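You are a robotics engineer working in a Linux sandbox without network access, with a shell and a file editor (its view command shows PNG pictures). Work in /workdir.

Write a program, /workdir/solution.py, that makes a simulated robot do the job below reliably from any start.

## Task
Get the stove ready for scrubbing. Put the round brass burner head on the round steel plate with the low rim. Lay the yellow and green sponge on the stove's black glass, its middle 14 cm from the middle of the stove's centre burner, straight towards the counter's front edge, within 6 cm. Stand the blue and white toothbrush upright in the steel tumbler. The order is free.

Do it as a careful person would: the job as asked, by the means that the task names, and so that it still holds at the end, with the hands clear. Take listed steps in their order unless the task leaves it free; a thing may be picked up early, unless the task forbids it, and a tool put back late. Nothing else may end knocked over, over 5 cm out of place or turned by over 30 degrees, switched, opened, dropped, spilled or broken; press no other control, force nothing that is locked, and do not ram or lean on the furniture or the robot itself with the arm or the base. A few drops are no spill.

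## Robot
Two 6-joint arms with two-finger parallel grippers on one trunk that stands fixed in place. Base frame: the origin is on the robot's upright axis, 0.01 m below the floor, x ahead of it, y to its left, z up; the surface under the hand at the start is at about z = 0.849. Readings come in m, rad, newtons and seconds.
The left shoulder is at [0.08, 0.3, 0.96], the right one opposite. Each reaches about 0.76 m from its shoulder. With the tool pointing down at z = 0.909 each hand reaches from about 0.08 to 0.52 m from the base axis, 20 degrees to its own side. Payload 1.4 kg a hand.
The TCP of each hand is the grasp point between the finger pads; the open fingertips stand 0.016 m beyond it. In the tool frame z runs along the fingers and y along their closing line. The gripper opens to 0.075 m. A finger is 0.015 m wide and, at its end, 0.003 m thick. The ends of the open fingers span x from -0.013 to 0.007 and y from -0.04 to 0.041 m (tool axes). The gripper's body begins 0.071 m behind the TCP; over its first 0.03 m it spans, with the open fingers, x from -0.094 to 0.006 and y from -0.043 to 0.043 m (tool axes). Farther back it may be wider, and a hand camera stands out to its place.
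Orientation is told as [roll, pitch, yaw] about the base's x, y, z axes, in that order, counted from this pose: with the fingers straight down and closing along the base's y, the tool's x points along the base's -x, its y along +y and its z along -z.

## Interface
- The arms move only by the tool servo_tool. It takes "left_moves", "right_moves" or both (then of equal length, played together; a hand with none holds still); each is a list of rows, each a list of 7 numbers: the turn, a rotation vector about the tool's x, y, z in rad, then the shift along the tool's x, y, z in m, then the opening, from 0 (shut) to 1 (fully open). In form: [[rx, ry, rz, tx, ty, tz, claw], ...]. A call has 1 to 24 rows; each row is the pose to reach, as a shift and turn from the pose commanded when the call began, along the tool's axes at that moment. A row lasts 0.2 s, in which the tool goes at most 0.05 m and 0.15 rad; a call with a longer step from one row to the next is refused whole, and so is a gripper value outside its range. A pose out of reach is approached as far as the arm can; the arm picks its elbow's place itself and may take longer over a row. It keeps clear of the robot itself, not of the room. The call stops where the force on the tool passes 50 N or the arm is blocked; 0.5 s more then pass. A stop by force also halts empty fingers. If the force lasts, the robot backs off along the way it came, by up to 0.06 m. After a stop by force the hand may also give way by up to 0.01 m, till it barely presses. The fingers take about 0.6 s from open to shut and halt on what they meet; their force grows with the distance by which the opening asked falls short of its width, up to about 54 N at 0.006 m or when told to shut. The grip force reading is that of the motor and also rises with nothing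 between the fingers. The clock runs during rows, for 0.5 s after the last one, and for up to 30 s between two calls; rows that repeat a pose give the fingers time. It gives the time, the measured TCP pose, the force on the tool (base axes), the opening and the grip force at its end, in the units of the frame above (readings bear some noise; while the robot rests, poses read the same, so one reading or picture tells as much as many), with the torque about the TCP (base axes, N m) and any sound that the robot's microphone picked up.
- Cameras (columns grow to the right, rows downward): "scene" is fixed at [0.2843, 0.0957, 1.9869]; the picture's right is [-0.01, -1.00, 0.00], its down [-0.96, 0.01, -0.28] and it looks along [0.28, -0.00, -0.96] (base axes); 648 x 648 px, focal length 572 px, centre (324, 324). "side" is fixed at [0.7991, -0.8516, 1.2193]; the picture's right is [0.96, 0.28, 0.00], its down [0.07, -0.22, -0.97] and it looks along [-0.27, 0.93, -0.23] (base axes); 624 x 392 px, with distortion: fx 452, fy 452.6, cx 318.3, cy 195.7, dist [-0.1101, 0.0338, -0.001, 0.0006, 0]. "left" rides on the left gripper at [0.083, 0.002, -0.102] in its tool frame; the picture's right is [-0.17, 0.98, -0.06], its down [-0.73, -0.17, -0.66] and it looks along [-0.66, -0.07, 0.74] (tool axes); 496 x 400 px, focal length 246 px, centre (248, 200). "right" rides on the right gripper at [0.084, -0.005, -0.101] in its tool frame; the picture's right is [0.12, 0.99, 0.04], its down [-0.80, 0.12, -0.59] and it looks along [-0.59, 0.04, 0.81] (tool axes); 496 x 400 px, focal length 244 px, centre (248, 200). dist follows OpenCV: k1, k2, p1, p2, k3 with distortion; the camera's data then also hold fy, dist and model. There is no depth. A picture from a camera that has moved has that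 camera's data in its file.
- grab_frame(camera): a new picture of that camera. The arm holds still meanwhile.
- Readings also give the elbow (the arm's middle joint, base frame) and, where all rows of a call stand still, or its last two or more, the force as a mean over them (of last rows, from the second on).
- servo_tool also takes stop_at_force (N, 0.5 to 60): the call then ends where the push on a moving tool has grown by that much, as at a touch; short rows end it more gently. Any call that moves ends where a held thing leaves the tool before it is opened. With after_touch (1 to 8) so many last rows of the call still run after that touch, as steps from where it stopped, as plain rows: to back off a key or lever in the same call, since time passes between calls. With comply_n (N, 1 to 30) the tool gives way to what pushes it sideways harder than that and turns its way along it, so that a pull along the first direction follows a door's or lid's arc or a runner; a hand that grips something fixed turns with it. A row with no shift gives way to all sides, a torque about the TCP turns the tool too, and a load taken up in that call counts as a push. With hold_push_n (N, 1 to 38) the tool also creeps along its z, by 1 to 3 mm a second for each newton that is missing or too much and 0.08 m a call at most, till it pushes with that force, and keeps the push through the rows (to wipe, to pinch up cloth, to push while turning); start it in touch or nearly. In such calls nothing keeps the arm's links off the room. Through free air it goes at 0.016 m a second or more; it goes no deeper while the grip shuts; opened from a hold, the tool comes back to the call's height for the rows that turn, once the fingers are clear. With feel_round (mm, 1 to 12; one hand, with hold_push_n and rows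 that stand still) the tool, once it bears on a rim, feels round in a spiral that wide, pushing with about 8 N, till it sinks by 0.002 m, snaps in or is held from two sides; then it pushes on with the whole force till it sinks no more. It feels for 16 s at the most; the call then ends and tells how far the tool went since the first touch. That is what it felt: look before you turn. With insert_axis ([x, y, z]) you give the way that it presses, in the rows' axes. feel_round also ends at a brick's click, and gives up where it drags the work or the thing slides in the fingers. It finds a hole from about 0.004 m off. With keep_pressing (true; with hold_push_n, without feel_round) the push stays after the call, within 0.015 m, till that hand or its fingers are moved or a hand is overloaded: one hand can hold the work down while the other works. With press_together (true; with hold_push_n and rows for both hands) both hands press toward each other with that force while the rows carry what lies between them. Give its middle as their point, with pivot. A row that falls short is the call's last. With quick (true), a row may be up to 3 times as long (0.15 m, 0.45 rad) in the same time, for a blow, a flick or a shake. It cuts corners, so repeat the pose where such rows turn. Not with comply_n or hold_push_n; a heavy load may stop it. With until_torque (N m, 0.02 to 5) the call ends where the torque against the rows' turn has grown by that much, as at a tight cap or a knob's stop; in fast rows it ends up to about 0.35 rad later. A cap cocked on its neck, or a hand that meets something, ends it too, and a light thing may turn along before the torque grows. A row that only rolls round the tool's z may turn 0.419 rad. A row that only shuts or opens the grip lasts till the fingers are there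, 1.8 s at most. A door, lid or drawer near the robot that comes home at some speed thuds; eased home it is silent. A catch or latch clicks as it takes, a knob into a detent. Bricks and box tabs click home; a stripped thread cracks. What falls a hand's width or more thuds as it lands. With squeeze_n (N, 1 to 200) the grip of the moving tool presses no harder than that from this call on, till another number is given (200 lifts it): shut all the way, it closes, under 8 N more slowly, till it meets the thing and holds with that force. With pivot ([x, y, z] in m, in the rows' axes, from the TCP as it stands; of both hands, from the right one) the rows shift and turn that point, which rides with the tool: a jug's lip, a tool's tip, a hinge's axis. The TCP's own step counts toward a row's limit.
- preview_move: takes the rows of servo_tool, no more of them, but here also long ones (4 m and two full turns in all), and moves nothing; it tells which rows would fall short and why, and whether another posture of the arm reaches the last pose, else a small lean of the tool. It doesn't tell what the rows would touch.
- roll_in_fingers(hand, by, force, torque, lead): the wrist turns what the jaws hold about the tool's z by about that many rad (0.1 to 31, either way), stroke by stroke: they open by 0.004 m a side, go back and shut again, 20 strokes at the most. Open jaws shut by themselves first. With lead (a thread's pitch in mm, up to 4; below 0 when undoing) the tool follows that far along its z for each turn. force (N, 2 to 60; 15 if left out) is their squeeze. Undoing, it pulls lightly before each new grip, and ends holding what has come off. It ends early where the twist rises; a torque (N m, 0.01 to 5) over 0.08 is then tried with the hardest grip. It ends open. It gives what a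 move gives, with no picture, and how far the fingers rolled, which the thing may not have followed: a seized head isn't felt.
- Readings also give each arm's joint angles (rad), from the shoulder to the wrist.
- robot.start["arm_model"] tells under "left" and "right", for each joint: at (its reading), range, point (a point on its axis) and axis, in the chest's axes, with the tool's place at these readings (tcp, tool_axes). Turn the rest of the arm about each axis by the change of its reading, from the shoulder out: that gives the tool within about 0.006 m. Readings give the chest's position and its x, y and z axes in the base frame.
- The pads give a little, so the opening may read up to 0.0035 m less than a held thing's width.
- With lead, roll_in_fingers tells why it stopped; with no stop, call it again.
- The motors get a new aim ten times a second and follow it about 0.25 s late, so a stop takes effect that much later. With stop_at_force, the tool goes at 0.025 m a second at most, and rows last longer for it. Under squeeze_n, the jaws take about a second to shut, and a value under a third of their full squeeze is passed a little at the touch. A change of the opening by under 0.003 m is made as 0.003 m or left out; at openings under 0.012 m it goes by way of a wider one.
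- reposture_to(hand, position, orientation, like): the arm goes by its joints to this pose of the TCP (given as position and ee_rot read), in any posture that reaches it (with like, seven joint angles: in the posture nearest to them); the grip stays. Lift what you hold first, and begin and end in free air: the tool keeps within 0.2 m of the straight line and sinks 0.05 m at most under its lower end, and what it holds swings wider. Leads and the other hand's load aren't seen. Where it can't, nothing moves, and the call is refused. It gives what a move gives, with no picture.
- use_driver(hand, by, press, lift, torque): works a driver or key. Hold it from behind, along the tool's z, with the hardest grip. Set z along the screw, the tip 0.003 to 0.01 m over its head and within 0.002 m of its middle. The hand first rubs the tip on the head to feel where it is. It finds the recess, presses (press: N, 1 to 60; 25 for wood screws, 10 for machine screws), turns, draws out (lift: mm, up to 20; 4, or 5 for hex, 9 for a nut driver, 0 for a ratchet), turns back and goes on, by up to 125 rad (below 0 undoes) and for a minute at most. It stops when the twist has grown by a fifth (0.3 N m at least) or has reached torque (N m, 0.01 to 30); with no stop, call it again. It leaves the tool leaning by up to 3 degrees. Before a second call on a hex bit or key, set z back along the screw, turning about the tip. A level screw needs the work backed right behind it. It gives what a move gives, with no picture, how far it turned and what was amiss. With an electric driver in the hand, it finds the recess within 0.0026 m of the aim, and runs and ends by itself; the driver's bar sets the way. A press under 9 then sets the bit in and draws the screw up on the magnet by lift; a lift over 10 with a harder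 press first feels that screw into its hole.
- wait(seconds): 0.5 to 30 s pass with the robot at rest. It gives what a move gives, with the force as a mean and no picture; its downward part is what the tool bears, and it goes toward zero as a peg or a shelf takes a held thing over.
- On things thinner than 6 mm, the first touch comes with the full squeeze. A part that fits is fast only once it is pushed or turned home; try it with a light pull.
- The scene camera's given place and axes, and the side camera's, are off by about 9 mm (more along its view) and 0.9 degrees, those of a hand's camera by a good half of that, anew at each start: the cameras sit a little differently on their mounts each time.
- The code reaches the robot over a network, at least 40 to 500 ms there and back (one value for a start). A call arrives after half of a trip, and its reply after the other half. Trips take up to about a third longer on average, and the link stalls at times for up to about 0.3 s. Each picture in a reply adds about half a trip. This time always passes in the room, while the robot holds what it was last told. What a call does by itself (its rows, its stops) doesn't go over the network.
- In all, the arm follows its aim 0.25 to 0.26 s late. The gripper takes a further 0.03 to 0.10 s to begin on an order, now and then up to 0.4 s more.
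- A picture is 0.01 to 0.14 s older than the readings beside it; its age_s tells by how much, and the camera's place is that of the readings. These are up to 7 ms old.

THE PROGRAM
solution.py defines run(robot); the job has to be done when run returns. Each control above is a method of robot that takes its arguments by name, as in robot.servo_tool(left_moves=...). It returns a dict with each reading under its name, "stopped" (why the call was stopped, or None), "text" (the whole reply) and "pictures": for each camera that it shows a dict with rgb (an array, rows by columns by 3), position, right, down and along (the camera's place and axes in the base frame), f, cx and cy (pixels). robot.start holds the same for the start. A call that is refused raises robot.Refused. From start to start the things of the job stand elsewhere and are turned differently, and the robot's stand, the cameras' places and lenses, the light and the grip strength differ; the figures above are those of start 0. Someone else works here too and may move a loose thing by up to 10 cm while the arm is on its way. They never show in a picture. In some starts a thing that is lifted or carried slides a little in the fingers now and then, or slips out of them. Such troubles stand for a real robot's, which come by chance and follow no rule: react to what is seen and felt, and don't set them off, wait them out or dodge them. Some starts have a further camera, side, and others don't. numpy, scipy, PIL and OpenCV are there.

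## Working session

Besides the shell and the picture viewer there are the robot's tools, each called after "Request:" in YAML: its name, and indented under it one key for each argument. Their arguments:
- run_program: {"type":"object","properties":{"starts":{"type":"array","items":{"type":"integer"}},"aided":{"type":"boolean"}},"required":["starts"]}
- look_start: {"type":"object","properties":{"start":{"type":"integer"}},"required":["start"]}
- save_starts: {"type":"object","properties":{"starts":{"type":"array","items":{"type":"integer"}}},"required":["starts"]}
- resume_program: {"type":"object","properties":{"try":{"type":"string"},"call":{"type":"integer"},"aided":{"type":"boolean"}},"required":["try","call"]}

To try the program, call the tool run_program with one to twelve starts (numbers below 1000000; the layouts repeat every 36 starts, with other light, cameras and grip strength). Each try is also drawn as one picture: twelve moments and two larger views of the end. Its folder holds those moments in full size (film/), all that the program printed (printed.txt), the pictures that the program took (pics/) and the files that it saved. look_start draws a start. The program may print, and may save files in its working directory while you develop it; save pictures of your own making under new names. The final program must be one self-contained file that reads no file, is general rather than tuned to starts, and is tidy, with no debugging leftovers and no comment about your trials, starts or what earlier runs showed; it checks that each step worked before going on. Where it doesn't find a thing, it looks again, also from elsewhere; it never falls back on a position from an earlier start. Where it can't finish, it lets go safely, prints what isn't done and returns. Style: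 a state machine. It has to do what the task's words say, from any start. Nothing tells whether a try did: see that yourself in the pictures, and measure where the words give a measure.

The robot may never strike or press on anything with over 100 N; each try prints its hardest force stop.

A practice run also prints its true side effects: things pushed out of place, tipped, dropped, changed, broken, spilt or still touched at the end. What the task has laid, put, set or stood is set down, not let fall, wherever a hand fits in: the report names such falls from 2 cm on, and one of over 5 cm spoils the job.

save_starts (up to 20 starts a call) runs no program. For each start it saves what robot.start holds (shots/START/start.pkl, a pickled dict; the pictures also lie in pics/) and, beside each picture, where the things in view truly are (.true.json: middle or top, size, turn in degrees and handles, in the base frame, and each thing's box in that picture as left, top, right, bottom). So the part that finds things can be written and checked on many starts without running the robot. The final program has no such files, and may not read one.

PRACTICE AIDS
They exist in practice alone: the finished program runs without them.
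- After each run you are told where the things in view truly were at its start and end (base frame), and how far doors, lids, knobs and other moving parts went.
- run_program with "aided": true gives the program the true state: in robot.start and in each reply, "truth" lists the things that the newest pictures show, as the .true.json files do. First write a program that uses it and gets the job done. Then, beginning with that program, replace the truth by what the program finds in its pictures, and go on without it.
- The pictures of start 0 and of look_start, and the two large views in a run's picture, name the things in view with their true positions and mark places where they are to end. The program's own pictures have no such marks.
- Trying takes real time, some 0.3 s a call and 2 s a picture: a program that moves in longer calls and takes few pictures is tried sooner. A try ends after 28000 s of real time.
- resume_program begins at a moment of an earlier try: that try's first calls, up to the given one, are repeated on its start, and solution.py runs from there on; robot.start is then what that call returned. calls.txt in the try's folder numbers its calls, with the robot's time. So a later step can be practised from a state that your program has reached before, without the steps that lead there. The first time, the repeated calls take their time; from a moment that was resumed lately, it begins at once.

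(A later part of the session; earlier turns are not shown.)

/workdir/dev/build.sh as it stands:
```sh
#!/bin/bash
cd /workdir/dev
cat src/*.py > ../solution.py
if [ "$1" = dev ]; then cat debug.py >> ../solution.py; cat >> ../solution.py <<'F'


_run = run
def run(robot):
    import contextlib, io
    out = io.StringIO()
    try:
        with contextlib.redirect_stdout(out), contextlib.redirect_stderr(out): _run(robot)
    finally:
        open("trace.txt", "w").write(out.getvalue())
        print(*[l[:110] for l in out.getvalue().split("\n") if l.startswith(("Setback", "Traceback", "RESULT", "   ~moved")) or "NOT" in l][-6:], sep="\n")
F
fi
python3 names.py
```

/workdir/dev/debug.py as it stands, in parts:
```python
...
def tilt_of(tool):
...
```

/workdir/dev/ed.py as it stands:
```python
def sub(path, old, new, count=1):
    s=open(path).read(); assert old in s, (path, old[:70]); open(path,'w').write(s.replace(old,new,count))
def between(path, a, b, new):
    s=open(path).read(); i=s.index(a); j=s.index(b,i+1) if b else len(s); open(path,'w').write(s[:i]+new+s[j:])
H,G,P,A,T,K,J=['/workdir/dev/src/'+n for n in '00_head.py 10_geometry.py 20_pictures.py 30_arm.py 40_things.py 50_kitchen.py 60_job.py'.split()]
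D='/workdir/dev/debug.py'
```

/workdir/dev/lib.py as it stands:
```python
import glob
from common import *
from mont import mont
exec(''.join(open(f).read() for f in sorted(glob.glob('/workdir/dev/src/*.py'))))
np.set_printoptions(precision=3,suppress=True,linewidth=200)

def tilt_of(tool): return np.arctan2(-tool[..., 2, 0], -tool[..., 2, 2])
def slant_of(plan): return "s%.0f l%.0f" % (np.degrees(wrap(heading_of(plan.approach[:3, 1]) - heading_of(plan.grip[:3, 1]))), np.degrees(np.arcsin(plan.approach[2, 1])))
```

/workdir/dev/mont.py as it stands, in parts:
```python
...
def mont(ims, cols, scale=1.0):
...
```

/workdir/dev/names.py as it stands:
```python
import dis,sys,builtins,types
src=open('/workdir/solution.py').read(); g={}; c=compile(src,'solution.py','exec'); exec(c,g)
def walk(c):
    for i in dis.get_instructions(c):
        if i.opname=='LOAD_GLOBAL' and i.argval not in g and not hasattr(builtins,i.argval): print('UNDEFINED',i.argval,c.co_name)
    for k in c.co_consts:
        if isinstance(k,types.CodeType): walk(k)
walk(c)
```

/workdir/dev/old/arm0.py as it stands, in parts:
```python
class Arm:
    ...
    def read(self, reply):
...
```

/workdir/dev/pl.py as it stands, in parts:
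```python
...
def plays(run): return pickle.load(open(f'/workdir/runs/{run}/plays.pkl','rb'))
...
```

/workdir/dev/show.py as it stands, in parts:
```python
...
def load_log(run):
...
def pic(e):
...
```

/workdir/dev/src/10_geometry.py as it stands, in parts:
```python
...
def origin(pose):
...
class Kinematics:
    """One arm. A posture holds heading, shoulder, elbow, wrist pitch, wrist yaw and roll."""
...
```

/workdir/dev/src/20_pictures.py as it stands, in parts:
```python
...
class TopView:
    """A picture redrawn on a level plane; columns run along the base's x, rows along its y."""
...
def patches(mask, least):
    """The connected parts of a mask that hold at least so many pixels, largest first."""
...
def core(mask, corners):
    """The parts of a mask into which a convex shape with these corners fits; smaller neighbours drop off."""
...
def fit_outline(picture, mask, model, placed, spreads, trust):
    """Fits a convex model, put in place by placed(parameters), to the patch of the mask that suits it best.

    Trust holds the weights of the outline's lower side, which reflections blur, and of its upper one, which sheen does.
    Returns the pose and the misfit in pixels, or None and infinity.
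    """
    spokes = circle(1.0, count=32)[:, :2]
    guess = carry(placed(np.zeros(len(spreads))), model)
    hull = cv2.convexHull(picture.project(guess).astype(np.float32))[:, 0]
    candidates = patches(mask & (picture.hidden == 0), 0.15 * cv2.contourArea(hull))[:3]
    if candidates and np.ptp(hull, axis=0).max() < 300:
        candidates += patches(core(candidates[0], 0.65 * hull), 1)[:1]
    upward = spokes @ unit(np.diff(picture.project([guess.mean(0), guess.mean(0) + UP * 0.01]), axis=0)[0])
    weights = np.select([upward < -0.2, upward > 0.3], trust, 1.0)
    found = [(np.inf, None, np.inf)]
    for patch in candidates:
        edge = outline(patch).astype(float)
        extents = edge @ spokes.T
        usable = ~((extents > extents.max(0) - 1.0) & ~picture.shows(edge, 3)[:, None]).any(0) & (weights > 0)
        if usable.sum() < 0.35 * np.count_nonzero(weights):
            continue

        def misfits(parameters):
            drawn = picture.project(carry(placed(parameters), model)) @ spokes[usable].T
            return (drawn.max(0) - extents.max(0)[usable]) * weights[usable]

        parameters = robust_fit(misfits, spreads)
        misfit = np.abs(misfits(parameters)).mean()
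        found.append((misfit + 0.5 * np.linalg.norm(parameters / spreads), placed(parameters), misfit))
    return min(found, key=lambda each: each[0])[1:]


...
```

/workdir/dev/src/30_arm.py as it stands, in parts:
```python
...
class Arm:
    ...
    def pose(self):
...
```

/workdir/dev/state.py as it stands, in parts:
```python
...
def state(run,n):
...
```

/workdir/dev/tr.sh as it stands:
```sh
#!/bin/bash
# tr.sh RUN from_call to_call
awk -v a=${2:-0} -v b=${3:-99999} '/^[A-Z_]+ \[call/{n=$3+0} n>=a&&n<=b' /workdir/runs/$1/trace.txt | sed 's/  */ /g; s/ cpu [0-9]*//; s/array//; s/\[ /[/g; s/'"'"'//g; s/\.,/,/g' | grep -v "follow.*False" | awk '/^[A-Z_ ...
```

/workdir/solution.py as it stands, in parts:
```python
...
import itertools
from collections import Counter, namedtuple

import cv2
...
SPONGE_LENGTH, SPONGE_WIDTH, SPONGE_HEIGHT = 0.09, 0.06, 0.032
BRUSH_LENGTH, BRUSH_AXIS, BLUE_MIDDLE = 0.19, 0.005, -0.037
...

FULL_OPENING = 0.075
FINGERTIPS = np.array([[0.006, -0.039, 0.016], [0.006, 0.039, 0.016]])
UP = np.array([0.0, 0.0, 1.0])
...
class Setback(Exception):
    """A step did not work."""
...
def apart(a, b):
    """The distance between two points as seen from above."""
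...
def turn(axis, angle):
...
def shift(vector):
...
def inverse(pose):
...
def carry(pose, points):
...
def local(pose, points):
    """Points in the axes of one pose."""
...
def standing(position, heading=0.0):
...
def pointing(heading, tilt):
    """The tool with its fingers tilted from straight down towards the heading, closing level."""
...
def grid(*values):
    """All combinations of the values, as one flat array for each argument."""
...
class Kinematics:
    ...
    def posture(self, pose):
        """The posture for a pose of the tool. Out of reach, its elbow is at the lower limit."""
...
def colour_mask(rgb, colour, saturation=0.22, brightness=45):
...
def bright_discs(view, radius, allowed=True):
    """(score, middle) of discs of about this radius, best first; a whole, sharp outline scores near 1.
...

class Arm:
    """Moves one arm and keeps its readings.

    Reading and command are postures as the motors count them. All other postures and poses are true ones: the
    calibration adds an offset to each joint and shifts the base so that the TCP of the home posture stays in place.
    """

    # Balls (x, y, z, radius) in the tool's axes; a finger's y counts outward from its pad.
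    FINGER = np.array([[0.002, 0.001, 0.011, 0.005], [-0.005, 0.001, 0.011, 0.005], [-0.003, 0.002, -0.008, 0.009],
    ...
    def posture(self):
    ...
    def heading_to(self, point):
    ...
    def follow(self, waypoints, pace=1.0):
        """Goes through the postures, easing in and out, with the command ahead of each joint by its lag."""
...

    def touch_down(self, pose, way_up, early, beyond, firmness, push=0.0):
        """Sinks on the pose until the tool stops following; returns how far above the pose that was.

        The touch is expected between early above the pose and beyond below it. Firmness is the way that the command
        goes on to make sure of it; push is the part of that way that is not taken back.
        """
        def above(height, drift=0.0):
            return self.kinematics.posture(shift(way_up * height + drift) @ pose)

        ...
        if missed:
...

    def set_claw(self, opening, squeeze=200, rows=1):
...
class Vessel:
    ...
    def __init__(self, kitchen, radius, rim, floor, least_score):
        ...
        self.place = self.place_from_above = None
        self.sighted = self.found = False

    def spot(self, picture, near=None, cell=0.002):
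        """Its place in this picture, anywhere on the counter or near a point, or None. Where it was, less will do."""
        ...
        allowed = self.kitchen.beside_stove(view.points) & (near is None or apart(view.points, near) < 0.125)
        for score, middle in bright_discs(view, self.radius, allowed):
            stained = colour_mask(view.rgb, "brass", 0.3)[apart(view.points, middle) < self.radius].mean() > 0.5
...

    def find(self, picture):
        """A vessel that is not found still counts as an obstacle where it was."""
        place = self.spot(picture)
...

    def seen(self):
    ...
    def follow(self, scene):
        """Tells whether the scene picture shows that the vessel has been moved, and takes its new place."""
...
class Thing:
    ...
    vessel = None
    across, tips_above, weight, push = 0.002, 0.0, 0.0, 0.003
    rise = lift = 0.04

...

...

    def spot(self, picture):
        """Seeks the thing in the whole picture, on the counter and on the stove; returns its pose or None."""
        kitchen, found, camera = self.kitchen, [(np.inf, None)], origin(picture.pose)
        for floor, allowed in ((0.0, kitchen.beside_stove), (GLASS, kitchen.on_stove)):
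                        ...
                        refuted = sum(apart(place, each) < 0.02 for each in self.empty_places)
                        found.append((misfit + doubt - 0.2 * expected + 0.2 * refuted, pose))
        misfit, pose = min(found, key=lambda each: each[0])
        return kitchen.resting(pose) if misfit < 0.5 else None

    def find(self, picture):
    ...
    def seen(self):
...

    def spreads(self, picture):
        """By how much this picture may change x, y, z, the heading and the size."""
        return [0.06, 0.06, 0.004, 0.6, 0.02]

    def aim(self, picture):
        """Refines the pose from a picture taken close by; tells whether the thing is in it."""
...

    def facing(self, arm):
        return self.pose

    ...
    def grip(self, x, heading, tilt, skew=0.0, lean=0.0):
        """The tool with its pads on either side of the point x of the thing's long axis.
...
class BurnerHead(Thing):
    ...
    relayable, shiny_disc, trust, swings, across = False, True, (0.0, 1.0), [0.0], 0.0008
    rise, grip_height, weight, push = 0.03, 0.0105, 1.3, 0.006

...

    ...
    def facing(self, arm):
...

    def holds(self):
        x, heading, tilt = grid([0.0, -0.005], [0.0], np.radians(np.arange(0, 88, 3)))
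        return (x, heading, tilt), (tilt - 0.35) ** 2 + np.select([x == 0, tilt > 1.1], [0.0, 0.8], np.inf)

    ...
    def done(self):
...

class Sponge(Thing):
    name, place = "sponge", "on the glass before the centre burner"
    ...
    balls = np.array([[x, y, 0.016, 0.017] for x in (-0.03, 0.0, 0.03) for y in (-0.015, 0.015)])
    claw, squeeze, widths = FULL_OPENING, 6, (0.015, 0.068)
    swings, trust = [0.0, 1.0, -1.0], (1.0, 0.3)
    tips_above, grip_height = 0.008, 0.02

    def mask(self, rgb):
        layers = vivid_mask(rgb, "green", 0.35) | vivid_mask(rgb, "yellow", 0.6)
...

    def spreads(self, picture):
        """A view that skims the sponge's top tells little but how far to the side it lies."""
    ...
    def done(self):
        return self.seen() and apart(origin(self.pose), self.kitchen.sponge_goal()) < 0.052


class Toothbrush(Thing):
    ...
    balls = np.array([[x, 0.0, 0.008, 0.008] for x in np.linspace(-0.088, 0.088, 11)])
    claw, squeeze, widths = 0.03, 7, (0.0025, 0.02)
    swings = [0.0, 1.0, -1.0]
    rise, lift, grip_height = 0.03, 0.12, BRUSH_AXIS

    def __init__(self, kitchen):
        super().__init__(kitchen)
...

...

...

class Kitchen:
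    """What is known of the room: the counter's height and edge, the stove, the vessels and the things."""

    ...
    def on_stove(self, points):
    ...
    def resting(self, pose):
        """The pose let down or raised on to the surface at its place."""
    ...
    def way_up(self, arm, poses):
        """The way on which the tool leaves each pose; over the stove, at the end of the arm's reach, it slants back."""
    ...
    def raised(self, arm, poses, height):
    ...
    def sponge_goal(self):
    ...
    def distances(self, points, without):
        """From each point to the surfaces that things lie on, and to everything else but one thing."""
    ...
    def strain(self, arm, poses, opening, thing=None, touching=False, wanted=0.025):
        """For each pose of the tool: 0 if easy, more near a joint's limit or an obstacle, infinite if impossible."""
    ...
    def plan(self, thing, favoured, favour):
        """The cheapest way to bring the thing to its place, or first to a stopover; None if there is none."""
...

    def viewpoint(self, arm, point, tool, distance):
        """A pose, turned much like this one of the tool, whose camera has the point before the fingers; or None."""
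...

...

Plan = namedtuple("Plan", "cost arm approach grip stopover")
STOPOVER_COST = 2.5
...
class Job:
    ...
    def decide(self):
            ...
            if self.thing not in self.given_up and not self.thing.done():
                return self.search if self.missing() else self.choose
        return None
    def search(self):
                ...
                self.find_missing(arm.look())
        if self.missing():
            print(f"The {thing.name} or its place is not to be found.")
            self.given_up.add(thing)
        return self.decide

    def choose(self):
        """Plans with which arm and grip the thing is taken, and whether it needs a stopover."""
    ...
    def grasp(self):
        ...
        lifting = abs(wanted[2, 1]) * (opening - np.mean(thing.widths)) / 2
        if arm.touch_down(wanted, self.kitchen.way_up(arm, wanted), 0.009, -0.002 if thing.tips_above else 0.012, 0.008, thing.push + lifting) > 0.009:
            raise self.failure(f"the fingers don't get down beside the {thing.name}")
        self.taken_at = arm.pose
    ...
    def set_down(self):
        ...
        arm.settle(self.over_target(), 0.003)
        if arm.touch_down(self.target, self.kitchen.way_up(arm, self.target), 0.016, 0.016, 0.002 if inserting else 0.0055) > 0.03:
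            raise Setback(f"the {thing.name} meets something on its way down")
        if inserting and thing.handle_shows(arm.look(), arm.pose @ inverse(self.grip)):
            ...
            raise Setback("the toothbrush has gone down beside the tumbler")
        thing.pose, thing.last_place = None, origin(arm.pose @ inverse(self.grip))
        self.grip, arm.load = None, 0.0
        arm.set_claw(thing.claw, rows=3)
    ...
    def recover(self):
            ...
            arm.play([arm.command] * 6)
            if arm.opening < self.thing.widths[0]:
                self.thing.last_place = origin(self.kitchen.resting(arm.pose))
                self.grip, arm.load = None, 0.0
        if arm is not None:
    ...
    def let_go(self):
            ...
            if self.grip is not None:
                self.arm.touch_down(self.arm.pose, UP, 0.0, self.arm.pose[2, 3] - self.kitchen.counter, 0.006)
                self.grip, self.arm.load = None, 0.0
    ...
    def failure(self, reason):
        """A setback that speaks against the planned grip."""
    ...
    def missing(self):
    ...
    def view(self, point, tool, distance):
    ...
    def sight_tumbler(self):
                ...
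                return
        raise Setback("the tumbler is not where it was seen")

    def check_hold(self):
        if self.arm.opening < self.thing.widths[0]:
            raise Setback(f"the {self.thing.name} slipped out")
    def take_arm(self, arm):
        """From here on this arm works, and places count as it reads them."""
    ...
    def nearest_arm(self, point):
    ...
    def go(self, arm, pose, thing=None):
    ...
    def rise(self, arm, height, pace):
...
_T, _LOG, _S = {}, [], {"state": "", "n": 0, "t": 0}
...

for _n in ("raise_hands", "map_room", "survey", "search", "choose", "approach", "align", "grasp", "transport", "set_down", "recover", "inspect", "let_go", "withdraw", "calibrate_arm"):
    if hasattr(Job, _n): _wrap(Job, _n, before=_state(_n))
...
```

```bash
cd /workdir/dev && python3 - <<'E'
from ed import *
between(P,"    candidates = patches(mask &","    upward =",'''    candidates = [(0.0, patch) for patch in patches(mask & (picture.hidden == 0), 0.15 * cv2.contourArea(hull))[:3]]
    if candidates and np.ptp(hull, axis=0).max() < 300:
        largest = candidates[0][1]
        near_core = cv2.dilate(np.uint8(core(largest, 0.65 * hull)), np.ones((9, 9))) > 0
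        candidates += [(1.0, patch) for patch in patches(largest & near_core, 1)[:1]]
''')
sub(P,"    for patch in candidates:","    for doubt, patch in candidates:")
sub(P,"found.append((misfit + 0.5 * np","found.append((misfit + doubt + 0.5 * np")
E
python3 a.py; python3 aims.py "burner head" ../runs/018_start28
```

```text
[0.069]
0.004 approach range [15 -3 -2 5 6 10 9 6 7 6 9 8 -3 -14 -0 -11 7 8 8 8 -4 -6] sd 7.2 z 2.730193672315813
0.004 align range [-3 -2 -8 5 3 5 3 3 8 3 -5 -1 -13 1 -13 2 5 6 3 -8 -9] sd 6.2 z 2.5738276846610924
0.012 approach range [15 -5 -2 5 6 9 9 6 7 7 9 8 3 -10 -1 -10 7 7 7 9 -6 -4] sd 6.7 z 3.065971230776192
0.012 align range [-3 -2 -8 5 3 5 3 3 8 3 -5 -1 -13 1 -13 2 5 6 3 -8 -9] sd 6.3 z 2.56248562800468
0.02 approach range [15 -5 -2 5 6 9 9 6 7 7 9 8 4 -9 -1 -10 7 7 7 9 -6 -4] sd 6.6 z [-7 3 1 -4 -1 -2 -4 -0 -4 -5 -7 -4 -8 -4 -0 3 -3 -2 -3 -6 2 -2]
0.02 align range [-3 -2 -8 5 3 5 3 3 8 3 -5 -1 -13 1 -13 2 5 6 3 -9 -9] sd 6.3 z [3 2 8 -3 1 2 -1 2 -2 -3 -0 -0 2 -1 6 -1 0 -1 2 1 -0]
018_start28 | 3.2 [-30 -43] h180 | 0.6 [8 -0] h-177 | 0.4 [12 2] h53 | 0.5 [4 -1] h48
```

```bash
cd /workdir/dev && W=330 ./tr.sh 019_start25 138 172 | cut -c1-620; echo; W=230 ./tr.sh 019_start29 80 135 | cut -c1-420; python3 slips.py 019_start34 019_start25; python3 show.py 019_start29 list | cut -c500-900
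```

```text
GRASP 141: touch 3.2 miss [-4.5 -2.5 2.2] z: 877.8/1 869.8/2 865.5/2 864.3/3 863.4/4 862.4/5 862.7/2; shut 3 0.0076 8.0;
TRANS 152: target [554.8 -166.7 981.8] tilt 67 q [14. 12. 116. -15. -0. -0.] room 0.035; shifted False misfit 0.34 assumed err [4.8 -1.3 0.3] yaw -10 tilt 84/83 | swing -14 slide [3.9 0.4 3.2];
SET_D 156: settle 0 miss [-3.6 0.5 -0.7]; !call 171 servo_tool stopped in row 1 (right hand): the held thing left the tool; the commanded pose is now the measured one [stopped in row 1 (right hand): the held thing left the tool; the commanded pose is now the measured one];Setback: the right arm stopped short (stopped in row 1 (right hand): the held thing left the tool; the commanded pose is now the measured one);
RECOV 171:


CHOOS 81: plan sponge (cost 9.22, right, tilt 48, x -0.028, q, ([27, 56, 62, 19, -26, -41.]), skew 0 lean -11, stop, None); matches 21 of 7 pictures; calib right [-0. 0. 0. -1.2 0.5 1.8] mount [5.2 -1.4 3.1] counter 0.8305 [0.835, 0.949] ties 113 stove [-2.9 -3.9] goal [780.5 16.2 930.5] edge -5.0;
SURVE 99: found plate [-0.9 -1. ] tumbler [-0.8 -1.3] | burner DONE err [-0.7 -1.5 -5.5] | sponge err [2.9 -2. -4. ] | toothb err [-1.8 -3.3 -4. ] yaw -1;
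CHOOS 101: plan sponge (cost 12.02, right, tilt 48, x -0.028, q, ([27, 58, 58, 21, -25, -40.]), skew 0 lean -11, stop, None);
APPRO 101: aim True misfit 0.31 scale 1.025 err [1.1 0.5 -3.4];
ALIGN 106: settle 0 miss [2.1 1.8 2. ]; aim True misfit 1.33 scale 1.019 err [3.2 -0.8 -3.6];
CHOOS 109: plan sponge (cost 12.39, right, tilt 48, x -0.028, q, ([28, 56, 62, 16, -20, -34.]), skew -7 lean -11, stop, None);
APPRO 109: aim True misfit 0.30 scale 1.027 err [1.9 0.3 -3.5];
ALIGN 113: settle 0 miss [0.2 1.6 0.5]; aim True misfit 0.45 scale 1.035 err [2.5 -0.5 -2.5];
GRASP 116: touch 2.4 miss [1.9 -1.6 2.1] z: 881.1/3 875.6/3 874.8/4 872.3/4 861.6/3 855.2/4 854.8/4 854.3/6 854.2/6 854.2/6; shut 1 0.0289 3.8;
TRANS 128: target [723.4 -2.5 958.2] tilt 76 q [27. 66. 39. -0. 14. 4.] room 0.019;
SET_D 130: settle 0 miss [-2.8 -1.1 -0.3]; touch -3.4 miss [-2.2 -1.1 -5.6] z: 973.0/1 967.8/-0 964.6/-0 961.6/-2 958.1/1 955.0/1 955.2/1 951.8/1 951.5/2 949.8/2 949.8/1;
019_start34 burner head
   57 gra 1 [639 -286 951] t37 o74.9 g0 [634 -284 947] 0
   58 gra 1 [639 -286 951] t37 o74.9 g0 [634 -284 947] 0
   59 gra 1 [639 -286 951] t37 o74.9 g0 [634 -284 947] 0
   60 gra 3 [639 -286 951] t37 o67.6 g41 [634 -284 947] 0
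   62 rec 6 [642 -285 988] t38 o0.0 g3 [630 -285 947] 0
019_start25 toothbrush
   167 set 1 [555 -167 997] t67 o7.6 g8 [557 -164 958] 86
   168 set 1 [555 -167 993] t67 o7.6 g8 [556 -164 954] 86
   169 set 1 [556 -167 990] t68 o7.6 g8 [557 -164 951] 86
   170 set 1 [555 -167 986] t67 o7.6 g8 [556 -164 947] 86
   172 rec 6 [555 -166 984] t68 o0.0 g11 [543 -147 938] 62
85, 'choos', 'r'), (87, 'choos', 'r'), (89, 'choos', 'r'), (91, 'choos', 'r'), (93, 'choos', 'r'), (95, 'choos', 'r'), (97, 'choos', 'r'), (99, 'choos', 'r'), (101, 'surve', 's'), (105, 'appro', 'r'), (106, 'appro', 's'), (109, 'align', 'r'), (112, 'appro', 'r'), (113, 'appro', 's'), (116, 'align', 'r'), (130, 'trans', 's'), (146, 'surve', 's'), (147, 'searc', 's'), (150, 'searc', 'r'), (153, 'sear
```

```bash
cd /workdir/dev && cat > a.py <<'E'
from pl import *
N={"burner head": "small burner head", "sponge": "sponge", "toothbrush": "old toothbrush"}
np.set_printoptions(formatter={'float':lambda v:'%.0f'%v})
run,a,b=sys.argv[1],int(sys.argv[2]),int(sys.argv[3]); step=int(sys.argv[4]) if len(sys.argv)>4 else 1
for q in [q for q in plays(run) if a<=q['n']<=b][::step]:
    tool=Kinematics(q['true_base']).pose(q['reading']+q['offsets']); t=q['truth'][N[q['thing']]]
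    print(q['n'],q['state'][:3],origin(tool)*1000,'t%.0f'%np.degrees(tilt_of(tool)),'o%.0f g%.0f'%(q['opening']*1000,q['grip']),np.array(t['centre'])*1000,t.get('tilt',''),np.array(t.get('foot_top_z',[]))*1000, np.array(q['truth']['steel tumbler']['centre'][:2])*1000 if q['thing']=='toothbrush' else '')
E
cp a.py calls.py; python3 calls.py 019_start29 126 145 | sed -n '1,5p;9p;12,20p'; python3 calls.py 019_start25 151 175 2; cat > a.py <<'E'
from state import *
ims=[]
for run,n,name in (('019_start29',130,'sponge'),('019_start29',146,'sponge'),('019_start25',156,'steel tumbler'),('019_start25',176,'steel tumbler')):
    e=next(e for e in load_log(run) if e['n']>=n and e['cam']=='scene'); p=pic(e)
    t=e['truth'][name]; v=TopView(p,t['centre'][2],np.array(t['centre']),.15,.001); ims.append(v.rgb.astype(np.uint8)[::-1,:,::-1].copy())
cv2.imwrite('m1.png',mont(ims,4,1))
E
python3 a.py
```

```text
126 gra [592 27 857] t50 o75 g0 [589 51 868]  [] 
127 gra [596 24 853] t50 o29 g4 [603 50 868]  [] 
128 gra [595 23 888] t49 o29 g4 [601 49 900]  [] 
129 tra [712 -6 995] t75 o29 g4 [728 0 1020]  [] 
131 set [716 -6 978] t75 o29 g4 [732 0 1002]  [] 
135 set [723 -3 963] t75 o29 g4 [738 4 987]  [] 
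138 set [726 -1 957] t76 o29 g4 [741 5 981]  [] 
139 set [727 -1 957] t77 o29 g3 [743 6 981]  [] 
140 set [728 -0 955] t77 o29 g4 [743 6 980]  [] 
141 set [728 -0 955] t77 o29 g4 [743 6 979]  [] 
142 set [727 -1 951] t76 o75 g0 [758 8 967]  [] 
143 set [720 -6 998] t76 o75 g0 [758 8 967]  [] 
145 sur [127 -561 1060] t17 o75 g0 [752 -23 967]  [] 
151 gra [466 -239 865] t-17 o8 g8 [488 -271 856] 11 [847 866] [539 -168]
154 tra [554 -167 1098] t66 o8 g8 [554 -165 1059] 84 [963 1154] [539 -168]
158 set [554 -167 1073] t66 o8 g8 [554 -165 1034] 84 [939 1129] [539 -168]
160 set [554 -167 1056] t67 o8 g8 [554 -165 1018] 85 [922 1113] [539 -168]
162 set [553 -167 1041] t67 o8 g8 [555 -165 1002] 86 [907 1097] [539 -168]
164 set [555 -167 1021] t68 o8 g8 [556 -165 983] 86 [887 1078] [539 -168]
166 set [555 -167 1001] t68 o8 g8 [557 -164 962] 86 [867 1058] [539 -168]
168 set [555 -167 993] t67 o8 g8 [556 -164 954] 86 [859 1050] [539 -168]
170 set [555 -167 986] t67 o8 g8 [556 -164 947] 86 [852 1043] [539 -168]
173 rec [555 -166 1020] t68 o0 g10 [543 -147 938] 62 [850 1026] [539 -169]
```

View /workdir/dev/m1.png

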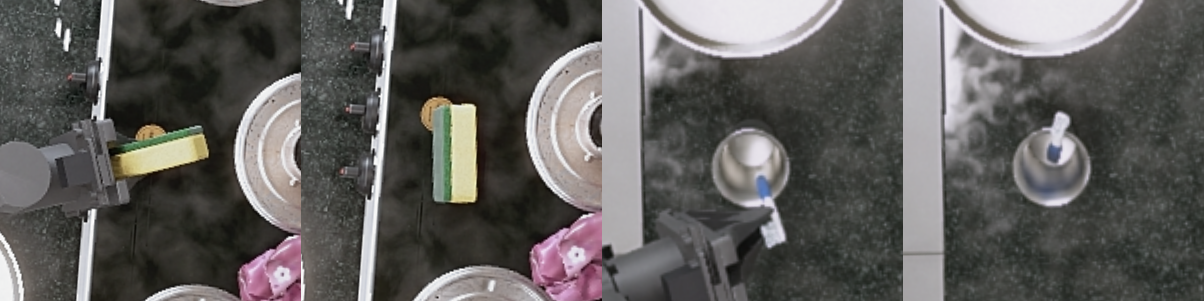

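```bash
cd /workdir/dev && cat > touch.py <<'E'
import re,sys,glob,numpy as np
rows={}
for f in sys.argv[1:]:
    thing=None; st=''
    for l in open(f+'/trace.txt'):
        if re.match(r'[A-Z_]+ \[call',l): st=l.split()[0]
        m=re.match(r'   plan (\w+).*tilt (-?\d+).*skew (-?\d+) lean (-?\d+)',l)
        if m: thing=m[1]; info='t%s s%s l%s'%m.groups()[1:]
        if l.startswith('   touch') and st=='GRASP':
            z=np.array([float(x.split('/')[0]) for x in l.split('z:')[1].split()]); h=float(l.split()[1]); d=-np.diff(z); free=z[1:]-z.min()>6
            last='%s %s h%.0f %s'%(f.split('/')[-1][1:].replace('_start',':'),info,h,'min%.1f'%d[free].min() if free.any() else '')
        if l.startswith('   shut'): rows.setdefault(thing,[]).append(last+' o%.0f'%(1000*float(l.split()[2])))
for k,v in rows.items(): print(k,*v,sep=' | ')
E
python3 touch.py ../runs/016_* ../runs/018_* ../runs/019_* | grep ^sponge | sed 's/s-\?0 l-\?0 //g'; python3 touch.py ../runs/019_* | grep -v ^sponge| sed 's/s-\?0 l-\?0 //g'; python3 fitshow.py 019_start29:112,019_start29:116 2 1
```

```text
sponge | 18:15 t60 h1 min7.9 o54 | 18:19 t48 h1 min9.7 o54 | 18:20 t22 h-1 min3.2 o54 | 18:20 t60 h1 min8.7 o52 | 18:21 t41 h1 min6.1 o56 | 18:22 t60 h1 min8.0 o53 | 18:23 t45 s-7 l0 h2 min6.9 o53 | 18:28 t45 h0 min3.7 o56 | 19:22 t60 h0 min4.8 o52 | 19:23 t36 h1 min3.0 o53 | 19:25 t45 h2 min6.5 o53 | 19:27 t60 h2 min3.5 o53 | 19:28 t45 h-2 min2.7 o56 | 19:29 t48 s-7 l-11 h2 min0.8 o29 | 19:30 t30 h2 min8.3 o53 | 19:31 t45 h1 min4.1 o56 | 19:32 t36 s0 l-6 h-2 min3.4 o56 | 19:33 t45 h0 min4.4 o56 | 19:34 t36 h1 min6.3 o54 | 19:35 t41 h-1 min3.2 o56
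burner | 19:22 t60 h1  o68 | 19:25 t78 h2 min9.9 o67 | 19:27 t75 h-0 min4.1 o66 | 19:28 t45 h4 min-0.9 o67 | 19:29 t72 h0 min1.0 o67 | 19:30 t45 h1 min-0.1 o67 | 19:31 t57 h2 min-0.2 o65 | 19:32 t51 h1  o67 | 19:33 t69 h1 min1.1 o67 | 19:34 t36 h3 min-1.2 o68 | 19:34 t36 h3  o68 | 19:35 t69 h2 min10.6 o66
toothbrush | 19:23 t-0 h2 min6.9 o8 | 19:25 t-16 s-26 l0 h3 min8.0 o8 | 19:27 t-0 h2 min9.8 o8 | 19:28 t-0 s11 l0 h4  o7 | 19:29 t-0 h1 min7.8 o10 | 19:30 t-8 s11 l0 h-1 min6.7 o8 | 19:31 t-0 h2 min8.1 o8 | 19:32 t-16 s11 l0 h1 min10.8 o8 | 19:33 t-0 h2 min9.7 o8 | 19:34 t30 h9  o12 | 19:34 t-0 h7  o8 | 19:35 t-0 h1 min10.1 o8
```

View /workdir/dev/m1.png

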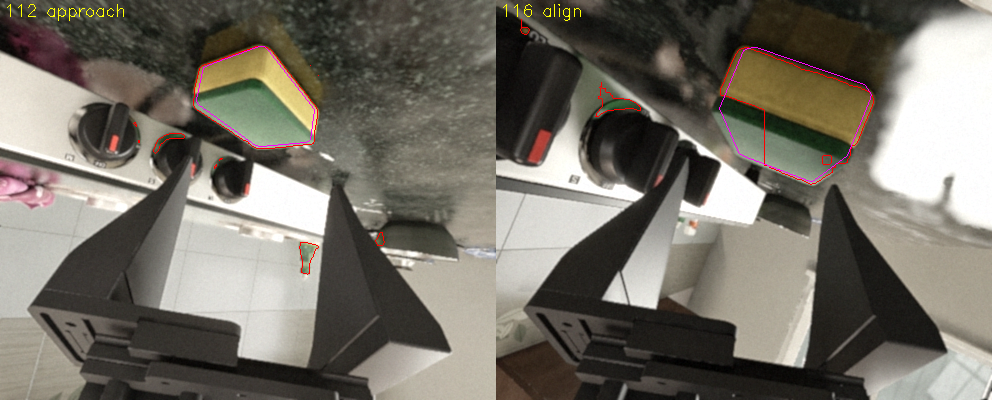

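```bash
cd /workdir/dev && cat > a.py <<'E'
import re,sys,glob,numpy as np
np.set_printoptions(formatter={'float':lambda v:'%.0f'%v})
out={}
for f in sorted(glob.glob('../runs/01[89]_*')):
    for l in open(f+'/trace.txt'):
        if re.match(r'[A-Z_]+ \[call',l): st=l.split()[0]
        m=re.match(r'   plan (\w+)',l)
        if m: thing=m[1]
        if l.startswith('   touch') and st=='GRASP' and (thing=='sponge' or '019' in f and thing=='burner'):
            z=np.array([float(x.split('/')[0]) for x in l.split('z:')[1].split()]); h=float(l.split()[1])
            out.setdefault(thing,[]).append(f[-2:]+str(z-z.min()+h)+' y'+l.split('[')[1].split()[1])
for k,v in out.items(): print(k,*v)
E
python3 a.py
```

```text
sponge 15[28 21 10 6 1] y-0.4 19[29 19 9 5 1] y-0.1 20[22 14 10 7 5 4 -1] y-0.5 20[28 18 9 5 1] y0.3 21[26 15 9 5 1] y-0.8 22[26 17 9 6 1] y0.6 23[27 17 10 6 2] y0.1 28[32 21 12 8 3 0] y-0.4 22[23 13 9 4 0] y0.7 23[24 14 11 5 1] y0.7 25[28 17 11 7 2] y0.4 27[24 13 10 6 2] y-0.5 28[25 15 9 7 3 -2] y0. 29[29 24 23 20 10 3 3 2 2 2] y-1.6 30[28 18 10 5 2] y0. 31[24 14 10 6 1] y-0.4 32[26 16 10 6 2 -2] y0.3 33[28 17 12 8 4 0] y-0. 34[26 16 9 6 1] y0.1 35[31 21 10 7 3 -1] y0.1
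burner 22[12 3 1 1 1 1] y-0.6 25[65 55 45 33 22 11 8 4 2 2 2 2] y-0.6 27[49 41 31 20 11 6 1 1 0 0 0] y0.1 28[14 15 11 7 5 5 4 5] y-0.1 29[33 32 22 9 8 4 1 1 0 0 1] y-0.2 30[11 11 11 10 8 3 3 2 1 2] y-0.1 31[11 11 7 7 4 2 2 2 2] y-0. 32[13 7 4 2 2 1 1 2] y-0.8 33[34 25 13 12 11 4 5 2 2 1 1 1] y-0.1 34[10 11 6 5 3 3 3] y0.9 34[9 7 4 3 3 3 3] y0.9 35[50 39 27 17 7 2 2 2 2 3] y-0.2
```

```bash
cd /workdir/dev && python3 - <<'E'
from ed import *
# vessels
between(T,"        for score, middle in bright_discs(view, self.radius, allowed):","    def find(self, picture):\n        \"\"\"A vessel",'''        found = [(self.least_score, None)]
        for score, middle in bright_discs(view, self.radius, allowed)[:8]:
            stained = colour_mask(view.rgb, "brass", 0.3)[apart(view.points, middle) < self.radius].mean() > 0.5
            on_plate = self is not self.kitchen.plate and self.kitchen.plate.seen() and self.kitchen.plate.holds(middle)
            expected = self.place is not None and apart(middle, self.place) < 0.015
            refuted = sum(apart(middle, each) < 0.02 for each in self.empty_places)
            if not (stained or on_plate):
                found.append((score + (-0.08 * refuted if refuted else 0.15 * expected), middle - UP * self.rim))
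        return max(found, key=lambda each: each[0])[1]

''')
sub(T,"        self.sighted = self.found = False\n","        self.sighted = self.found = False\n        self.empty_places = []\n")
sub(T,'''        for score, middle in bright_discs(view, self.radius, allowed)[:8]:
            stained = colour_mask(view.rgb, "brass", 0.3)[apart''','''        for score, middle in bright_discs(view, self.radius, allowed)[:8]:
            stained = brass[apart''')
sub(T,"        found = [(self.least_score, None)]\n",'        found, brass = [(self.least_score, None)], colour_mask(view.rgb, "brass", 0.3)\n')
sub(J,'        raise Setback("the tumbler is not where it was seen")','        tumbler.empty_places.append(tumbler.place)\n        raise Setback("the tumbler is not where it was seen")')
# things
sub(T,'''    def spot(self, picture):
        """Seeks the thing in the whole picture, on the counter and on the stove; returns its pose or None."""
''','''    def best_patch(self, picture):
        """Seeks the thing in the whole picture, on the counter and on the stove; returns a misfit and a pose."""
''')
sub(T,'''found.append((misfit + doubt - 0.2 * expected + 0.2 * refuted, pose))
        misfit, pose = min(found, key=lambda each: each[0])
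        return kitchen.resting(pose) if misfit < 0.5 else None
''','''found.append((misfit + doubt - 0.2 * expected + 0.2 * refuted, kitchen.resting(pose)))
        return min(found, key=lambda each: each[0])

    def spot(self, picture):
        misfit, pose = self.best_patch(picture)
        return pose if misfit < 0.5 else None
''')
sub(T,"    def facing(self, arm):\n        return standing(","    def spreads(self, picture):\n        return [0.06, 0.06, 0.01, 0.01, 0.015]\n\n    def facing(self, arm):\n        return standing(")
sub(T,"class Sponge(Thing):",'''class SpongeSide(Thing):
    """The yellow layer of a sponge that stands on its side."""

    patch_size, patch_height = (SPONGE_LENGTH, 0.024), SPONGE_WIDTH

    def rough_masks(self, view):
        by_green = cv2.dilate(np.uint8(colour_mask(view.rgb, "green")), np.ones((45, 45))) > 0
        return [(0.1, colour_mask(view.rgb, "yellow", 0.25, 110) & by_green)]


class Sponge(Thing):''')
sub(T,"    def holds(self):\n        back, heading, tilt",'''    def best_patch(self, picture):
        side = SpongeSide(self.kitchen)
        side.last_place = self.last_place
        flat, (misfit, pose) = super().best_patch(picture), side.best_patch(picture)
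        if misfit < flat[0]:
            return misfit, pose @ shift([0, SPONGE_HEIGHT / 2, SPONGE_WIDTH / 2]) @ turn(0, np.pi / 2)
        return flat

    def on_its_side(self):
        return self.pose[2, 2] < 0.5

    def holds(self):
        back, heading, tilt''')
sub(T,"return self.seen() and apart(origin(self.pose), self.kitchen.sponge_goal()) < 0.052","return self.seen() and not self.on_its_side() and apart(origin(self.pose), self.kitchen.sponge_goal()) < 0.052")
sub(T,"FULL_OPENING, 6, (0.015, 0.068)","FULL_OPENING, 6, (0.038, 0.068)")
sub(T,"    tips_above, grip_height = 0.008, 0.02\n","    tips_above, grip_height = 0.008, 0.02\n    descent = Descent(early=0.03, beyond=-0.002, firmness=0.005)\n")
sub(T,"    across, tips_above, weight, push = 0.002, 0.0, 0.0, 0.003","    across, tips_above, weight = 0.002, 0.0, 0.0")
sub(T,"    rise, grip_height, weight, push = 0.03, 0.0105, 1.3, 0.006","    rise, grip_height, weight = 0.03, 0.0105, 1.3\n    descent = Descent(early=0.009, beyond=0.012, firmness=0.008, push=0.006)")
sub(T,"    rise, lift, grip_height = 0.03, 0.12, BRUSH_AXIS\n","    rise, lift, grip_height = 0.03, 0.12, BRUSH_AXIS\n    descent = Descent(early=0.009, beyond=0.012, firmness=0.008, push=0.003)\n")
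sub(T,"    swings, trust = [0.0, 1.0, -1.0], (1.0, 0.3)","    swings, trust, across = [0.0, 1.0, -1.0], (1.0, 0.3), 0.0014")
sub(A,"class Arm:",'''class Descent(NamedTuple):
    """How to feel for a surface. The touch is expected between early above a pose and beyond below it.

    Firmness is the way that the command goes on to make sure of it; push is the part of that way that stays.
    """

    early: float
    beyond: float
    firmness: float
    push: float = 0.0


class Arm:''')
between(A,"    def touch_down(","        def above(",'''    def touch_down(self, pose, way_up, descent):
        """Sinks on the pose until the tool stops following; returns how far above the pose that was."""
        early, beyond, firmness, push = descent

''')
sub(H,"from collections import Counter, namedtuple","from collections import Counter\nfrom typing import NamedTuple")
between(K,'Plan = namedtuple(',None,'')
s=open(K).read().rstrip('\n')+'\n'; open(K,'w').write(s)
sub(K,"class Kitchen:",'''class Plan(NamedTuple):
    """The open fingers come down as in approach and then hold as in grip. A stopover is a pose of the tool, or None."""

    cost: float
    arm: Arm
    approach: np.ndarray
    grip: np.ndarray
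    stopover: np.ndarray


class Kitchen:''')
sub(H,"FULL_OPENING = 0.075\n","FULL_OPENING, EMPTY_OPENING = 0.075, 0.0025\nSTOPOVER_COST = 2.5\n")
between(J,"        if arm.touch_down(wanted,","            raise self.failure(f\"the fingers don't","""        descent = thing.descent._replace(push=thing.descent.push + lifting)
        if arm.touch_down(wanted, self.kitchen.way_up(arm, wanted), descent) > 0.009:
""")
between(J,"        if arm.touch_down(self.target,","            raise Setback(f\"the {thing.name} meets","""        descent = Descent(early=0.016, beyond=0.016, firmness=0.002 if inserting else 0.0055)
        if arm.touch_down(self.target, self.kitchen.way_up(arm, self.target), descent) > 0.03:
""")
sub(J,"UP, 0.0, self.arm.pose[2, 3] - self.kitchen.counter, 0.006)","UP, Descent(0.0, self.arm.pose[2, 3] - self.kitchen.counter, 0.006))")
sub(J,"            if arm.opening < self.thing.widths[0]:\n                self.thing.last_place = origin(self.kitchen.resting(arm.pose))\n","            if arm.opening < EMPTY_OPENING:\n                self.thing.pose, self.thing.last_place = None, origin(self.kitchen.resting(arm.pose))\n")
sub(J,"        if self.arm.opening < self.thing.widths[0]:","        if self.arm.opening < EMPTY_OPENING:")
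sub(T,"0.03, 7, (0.0025, 0.02)","0.03, 7, (EMPTY_OPENING, 0.02)")
sub(J,"        thing.pose, thing.last_place = None, origin(arm.pose @ inverse(self.grip))\n","        laid = arm.pose @ inverse(self.grip)\n        thing.pose, thing.last_place = None if inserting else laid, origin(laid)\n")
# tipping over
sub(J,"                return self.search if self.missing() else self.choose","                if self.missing():\n                    return self.search\n                return self.tip_over if self.thing is self.kitchen.sponge and self.thing.on_its_side() else self.choose")
sub(J,"    def choose(self):",'''    def tip_over(self):
        """Pushes the sponge, which has come to stand on its side, flat with the shut fingers."""
        arm = self.nearest_arm(origin(self.thing.pose))
        if arm is not self.arm:
            self.take_arm(arm)
            return self.survey
        self.tries[self.thing] += 4
        start, end = self.kitchen.tipping_stroke(arm)
        arm.set_claw(0.0)
        self.go(arm, self.kitchen.raised(arm, start, 0.04))
        arm.follow(arm.kinematics.posture(np.array([start, end])), 0.3)
        self.rise(arm, 0.04, 0.4)
        return self.survey

    def choose(self):''')
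sub(K,"    def viewpoint(",'''    def tipping_stroke(self, arm):
        """The first and last pose of the tool in a stroke across the top of the upended sponge."""
        middle, across = origin(self.sponge.pose @ shift(UP * SPONGE_HEIGHT / 2)), self.sponge.pose[:3, 2]
        sense, swing, tilt = grid([-1, 1], [0.0, -0.5, 0.5, -1.0, 1.0], np.arange(0, 1.45, 0.1))
        way, tool = np.outer(sense, across), pointing(arm.heading_to(middle) + swing, tilt) @ shift([0, 0, -0.01])
        starts, ends = (shift(middle + UP * 0.02 + way * length) @ tool for length in (-0.048, 0.025))
        landing = middle + way * 0.046
        wanted = self.sponge_goal() if self.on_stove(middle) else carry(self.edge, local(self.edge, middle[None]) * [0, 1, 1] + [0.12, 0, 0])
        costs = 40 * apart(landing, wanted) + 5 * (self.distances(landing, self.sponge)[1] < 0.04) + swing ** 2 + tilt ** 2
        costs += self.strain(arm, starts, 0.0) + self.strain(arm, self.raised(arm, starts, 0.04), 0.0) + self.strain(arm, ends, 0.0, self.sponge)
        if np.isinf(costs.min()):
            raise Setback("the sponge stands on its side, out of reach")
        return starts[costs.argmin()], ends[costs.argmin()]

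    def viewpoint(''')
# development only: drop things on purpose to try the recovery
sub(D,"def run(robot):\n    job =",'''_DROPS = []
_follow = Arm.follow
def _drop_follow(a, waypoints, pace=1.0):
    j = _S["job"]; rng = _S.setdefault("rng", np.random.default_rng(int(abs(a.robot.start["left_position"][2]) * 1e6 + a.robot.start["pictures"]["scene"]["f"] * 100)))
    if _S["state"] == "transport" and j.grip is not None and j.thing.name in _DROPS and j.plan.stopover is None:
        _DROPS.remove(j.thing.name); W = np.array([a.posture, *waypoints]); s = rng.uniform(.1, .9) * (len(W) - 1); i = int(s)
        _follow(a, [*W[1:i + 1], W[i] + (W[i + 1] - W[i]) * (s - i)], pace)
        a.set_claw(j.thing.claw, rows=3); a.set_claw(0.0, rows=3)
        raise Setback("test drop of the " + j.thing.name)
    _follow(a, waypoints, pace)
Arm.follow = _drop_follow


def run(robot):
    job =''')
sub(D,'"recover", "inspect"','"recover", "tip_over"')
sub('build.sh',"python3 names.py",'''[ -n "$2" ] && sed -i "s/^_DROPS = .*/_DROPS = $2/" ../solution.py\npython3 names.py''')
E
./build.sh dev "['burner head','sponge','toothbrush']"; cat > a.py <<'E'
from state import *
j=state('019_start29',146); k=j.kitchen; e=next(e for e in load_log('019_start29') if e['n']>=146); p=pic(e)
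for t in (*k.vessels,*k.things): t.find(p)
print(k.sponge.pose, k.tumbler.place, k.brush.done(), SpongeSide(k).best_patch(p)[0], Thing.best_patch(k.sponge,p)[0])
for a in j.arms:
    try: print([origin(x) for x in k.tipping_stroke(a)])
    except Setback as s: print(s)
for run in glob.glob('../runs/019_*'):
    L=[e for e in load_log(run[8:]) if e['state']=='survey']; j=state(run[8:],30); k=j.kitchen; o=[]
    for e in (L[1],L[-1]):
        p=pic(e); k.stove,k.edge=e['stove'],e['edge']
        for t in (*k.vessels,k.head): t.find(p)
        o.append('%.2f/%.2f T%.0f'%(Thing.best_patch(k.sponge,p)[0],SpongeSide(k).best_patch(p)[0],1000*apart(k.tumbler.place,np.array(e['truth']['steel tumbler']['centre'])) if k.tumbler.found else -1))
    print(run[-2:],*o,end=' | ')
E
python3 a.py
```

```text
None [ 0.572 -0.448  0.831] False inf infTraceback (most recent call last):
  File "/workdir/dev/a.py", line 6, in <module>
    try: print([origin(x) for x in k.tipping_stroke(a)])
                                   ~~~~~~~~~~~~~~~~^^^
  File "<string>", line 1256, in tipping_stroke
ValueError: matmul: Input operand 0 does not have enough dimensions (has 0, gufunc core with signature (n?,k),(k,m?)->(n?,m?) requires 1)
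```

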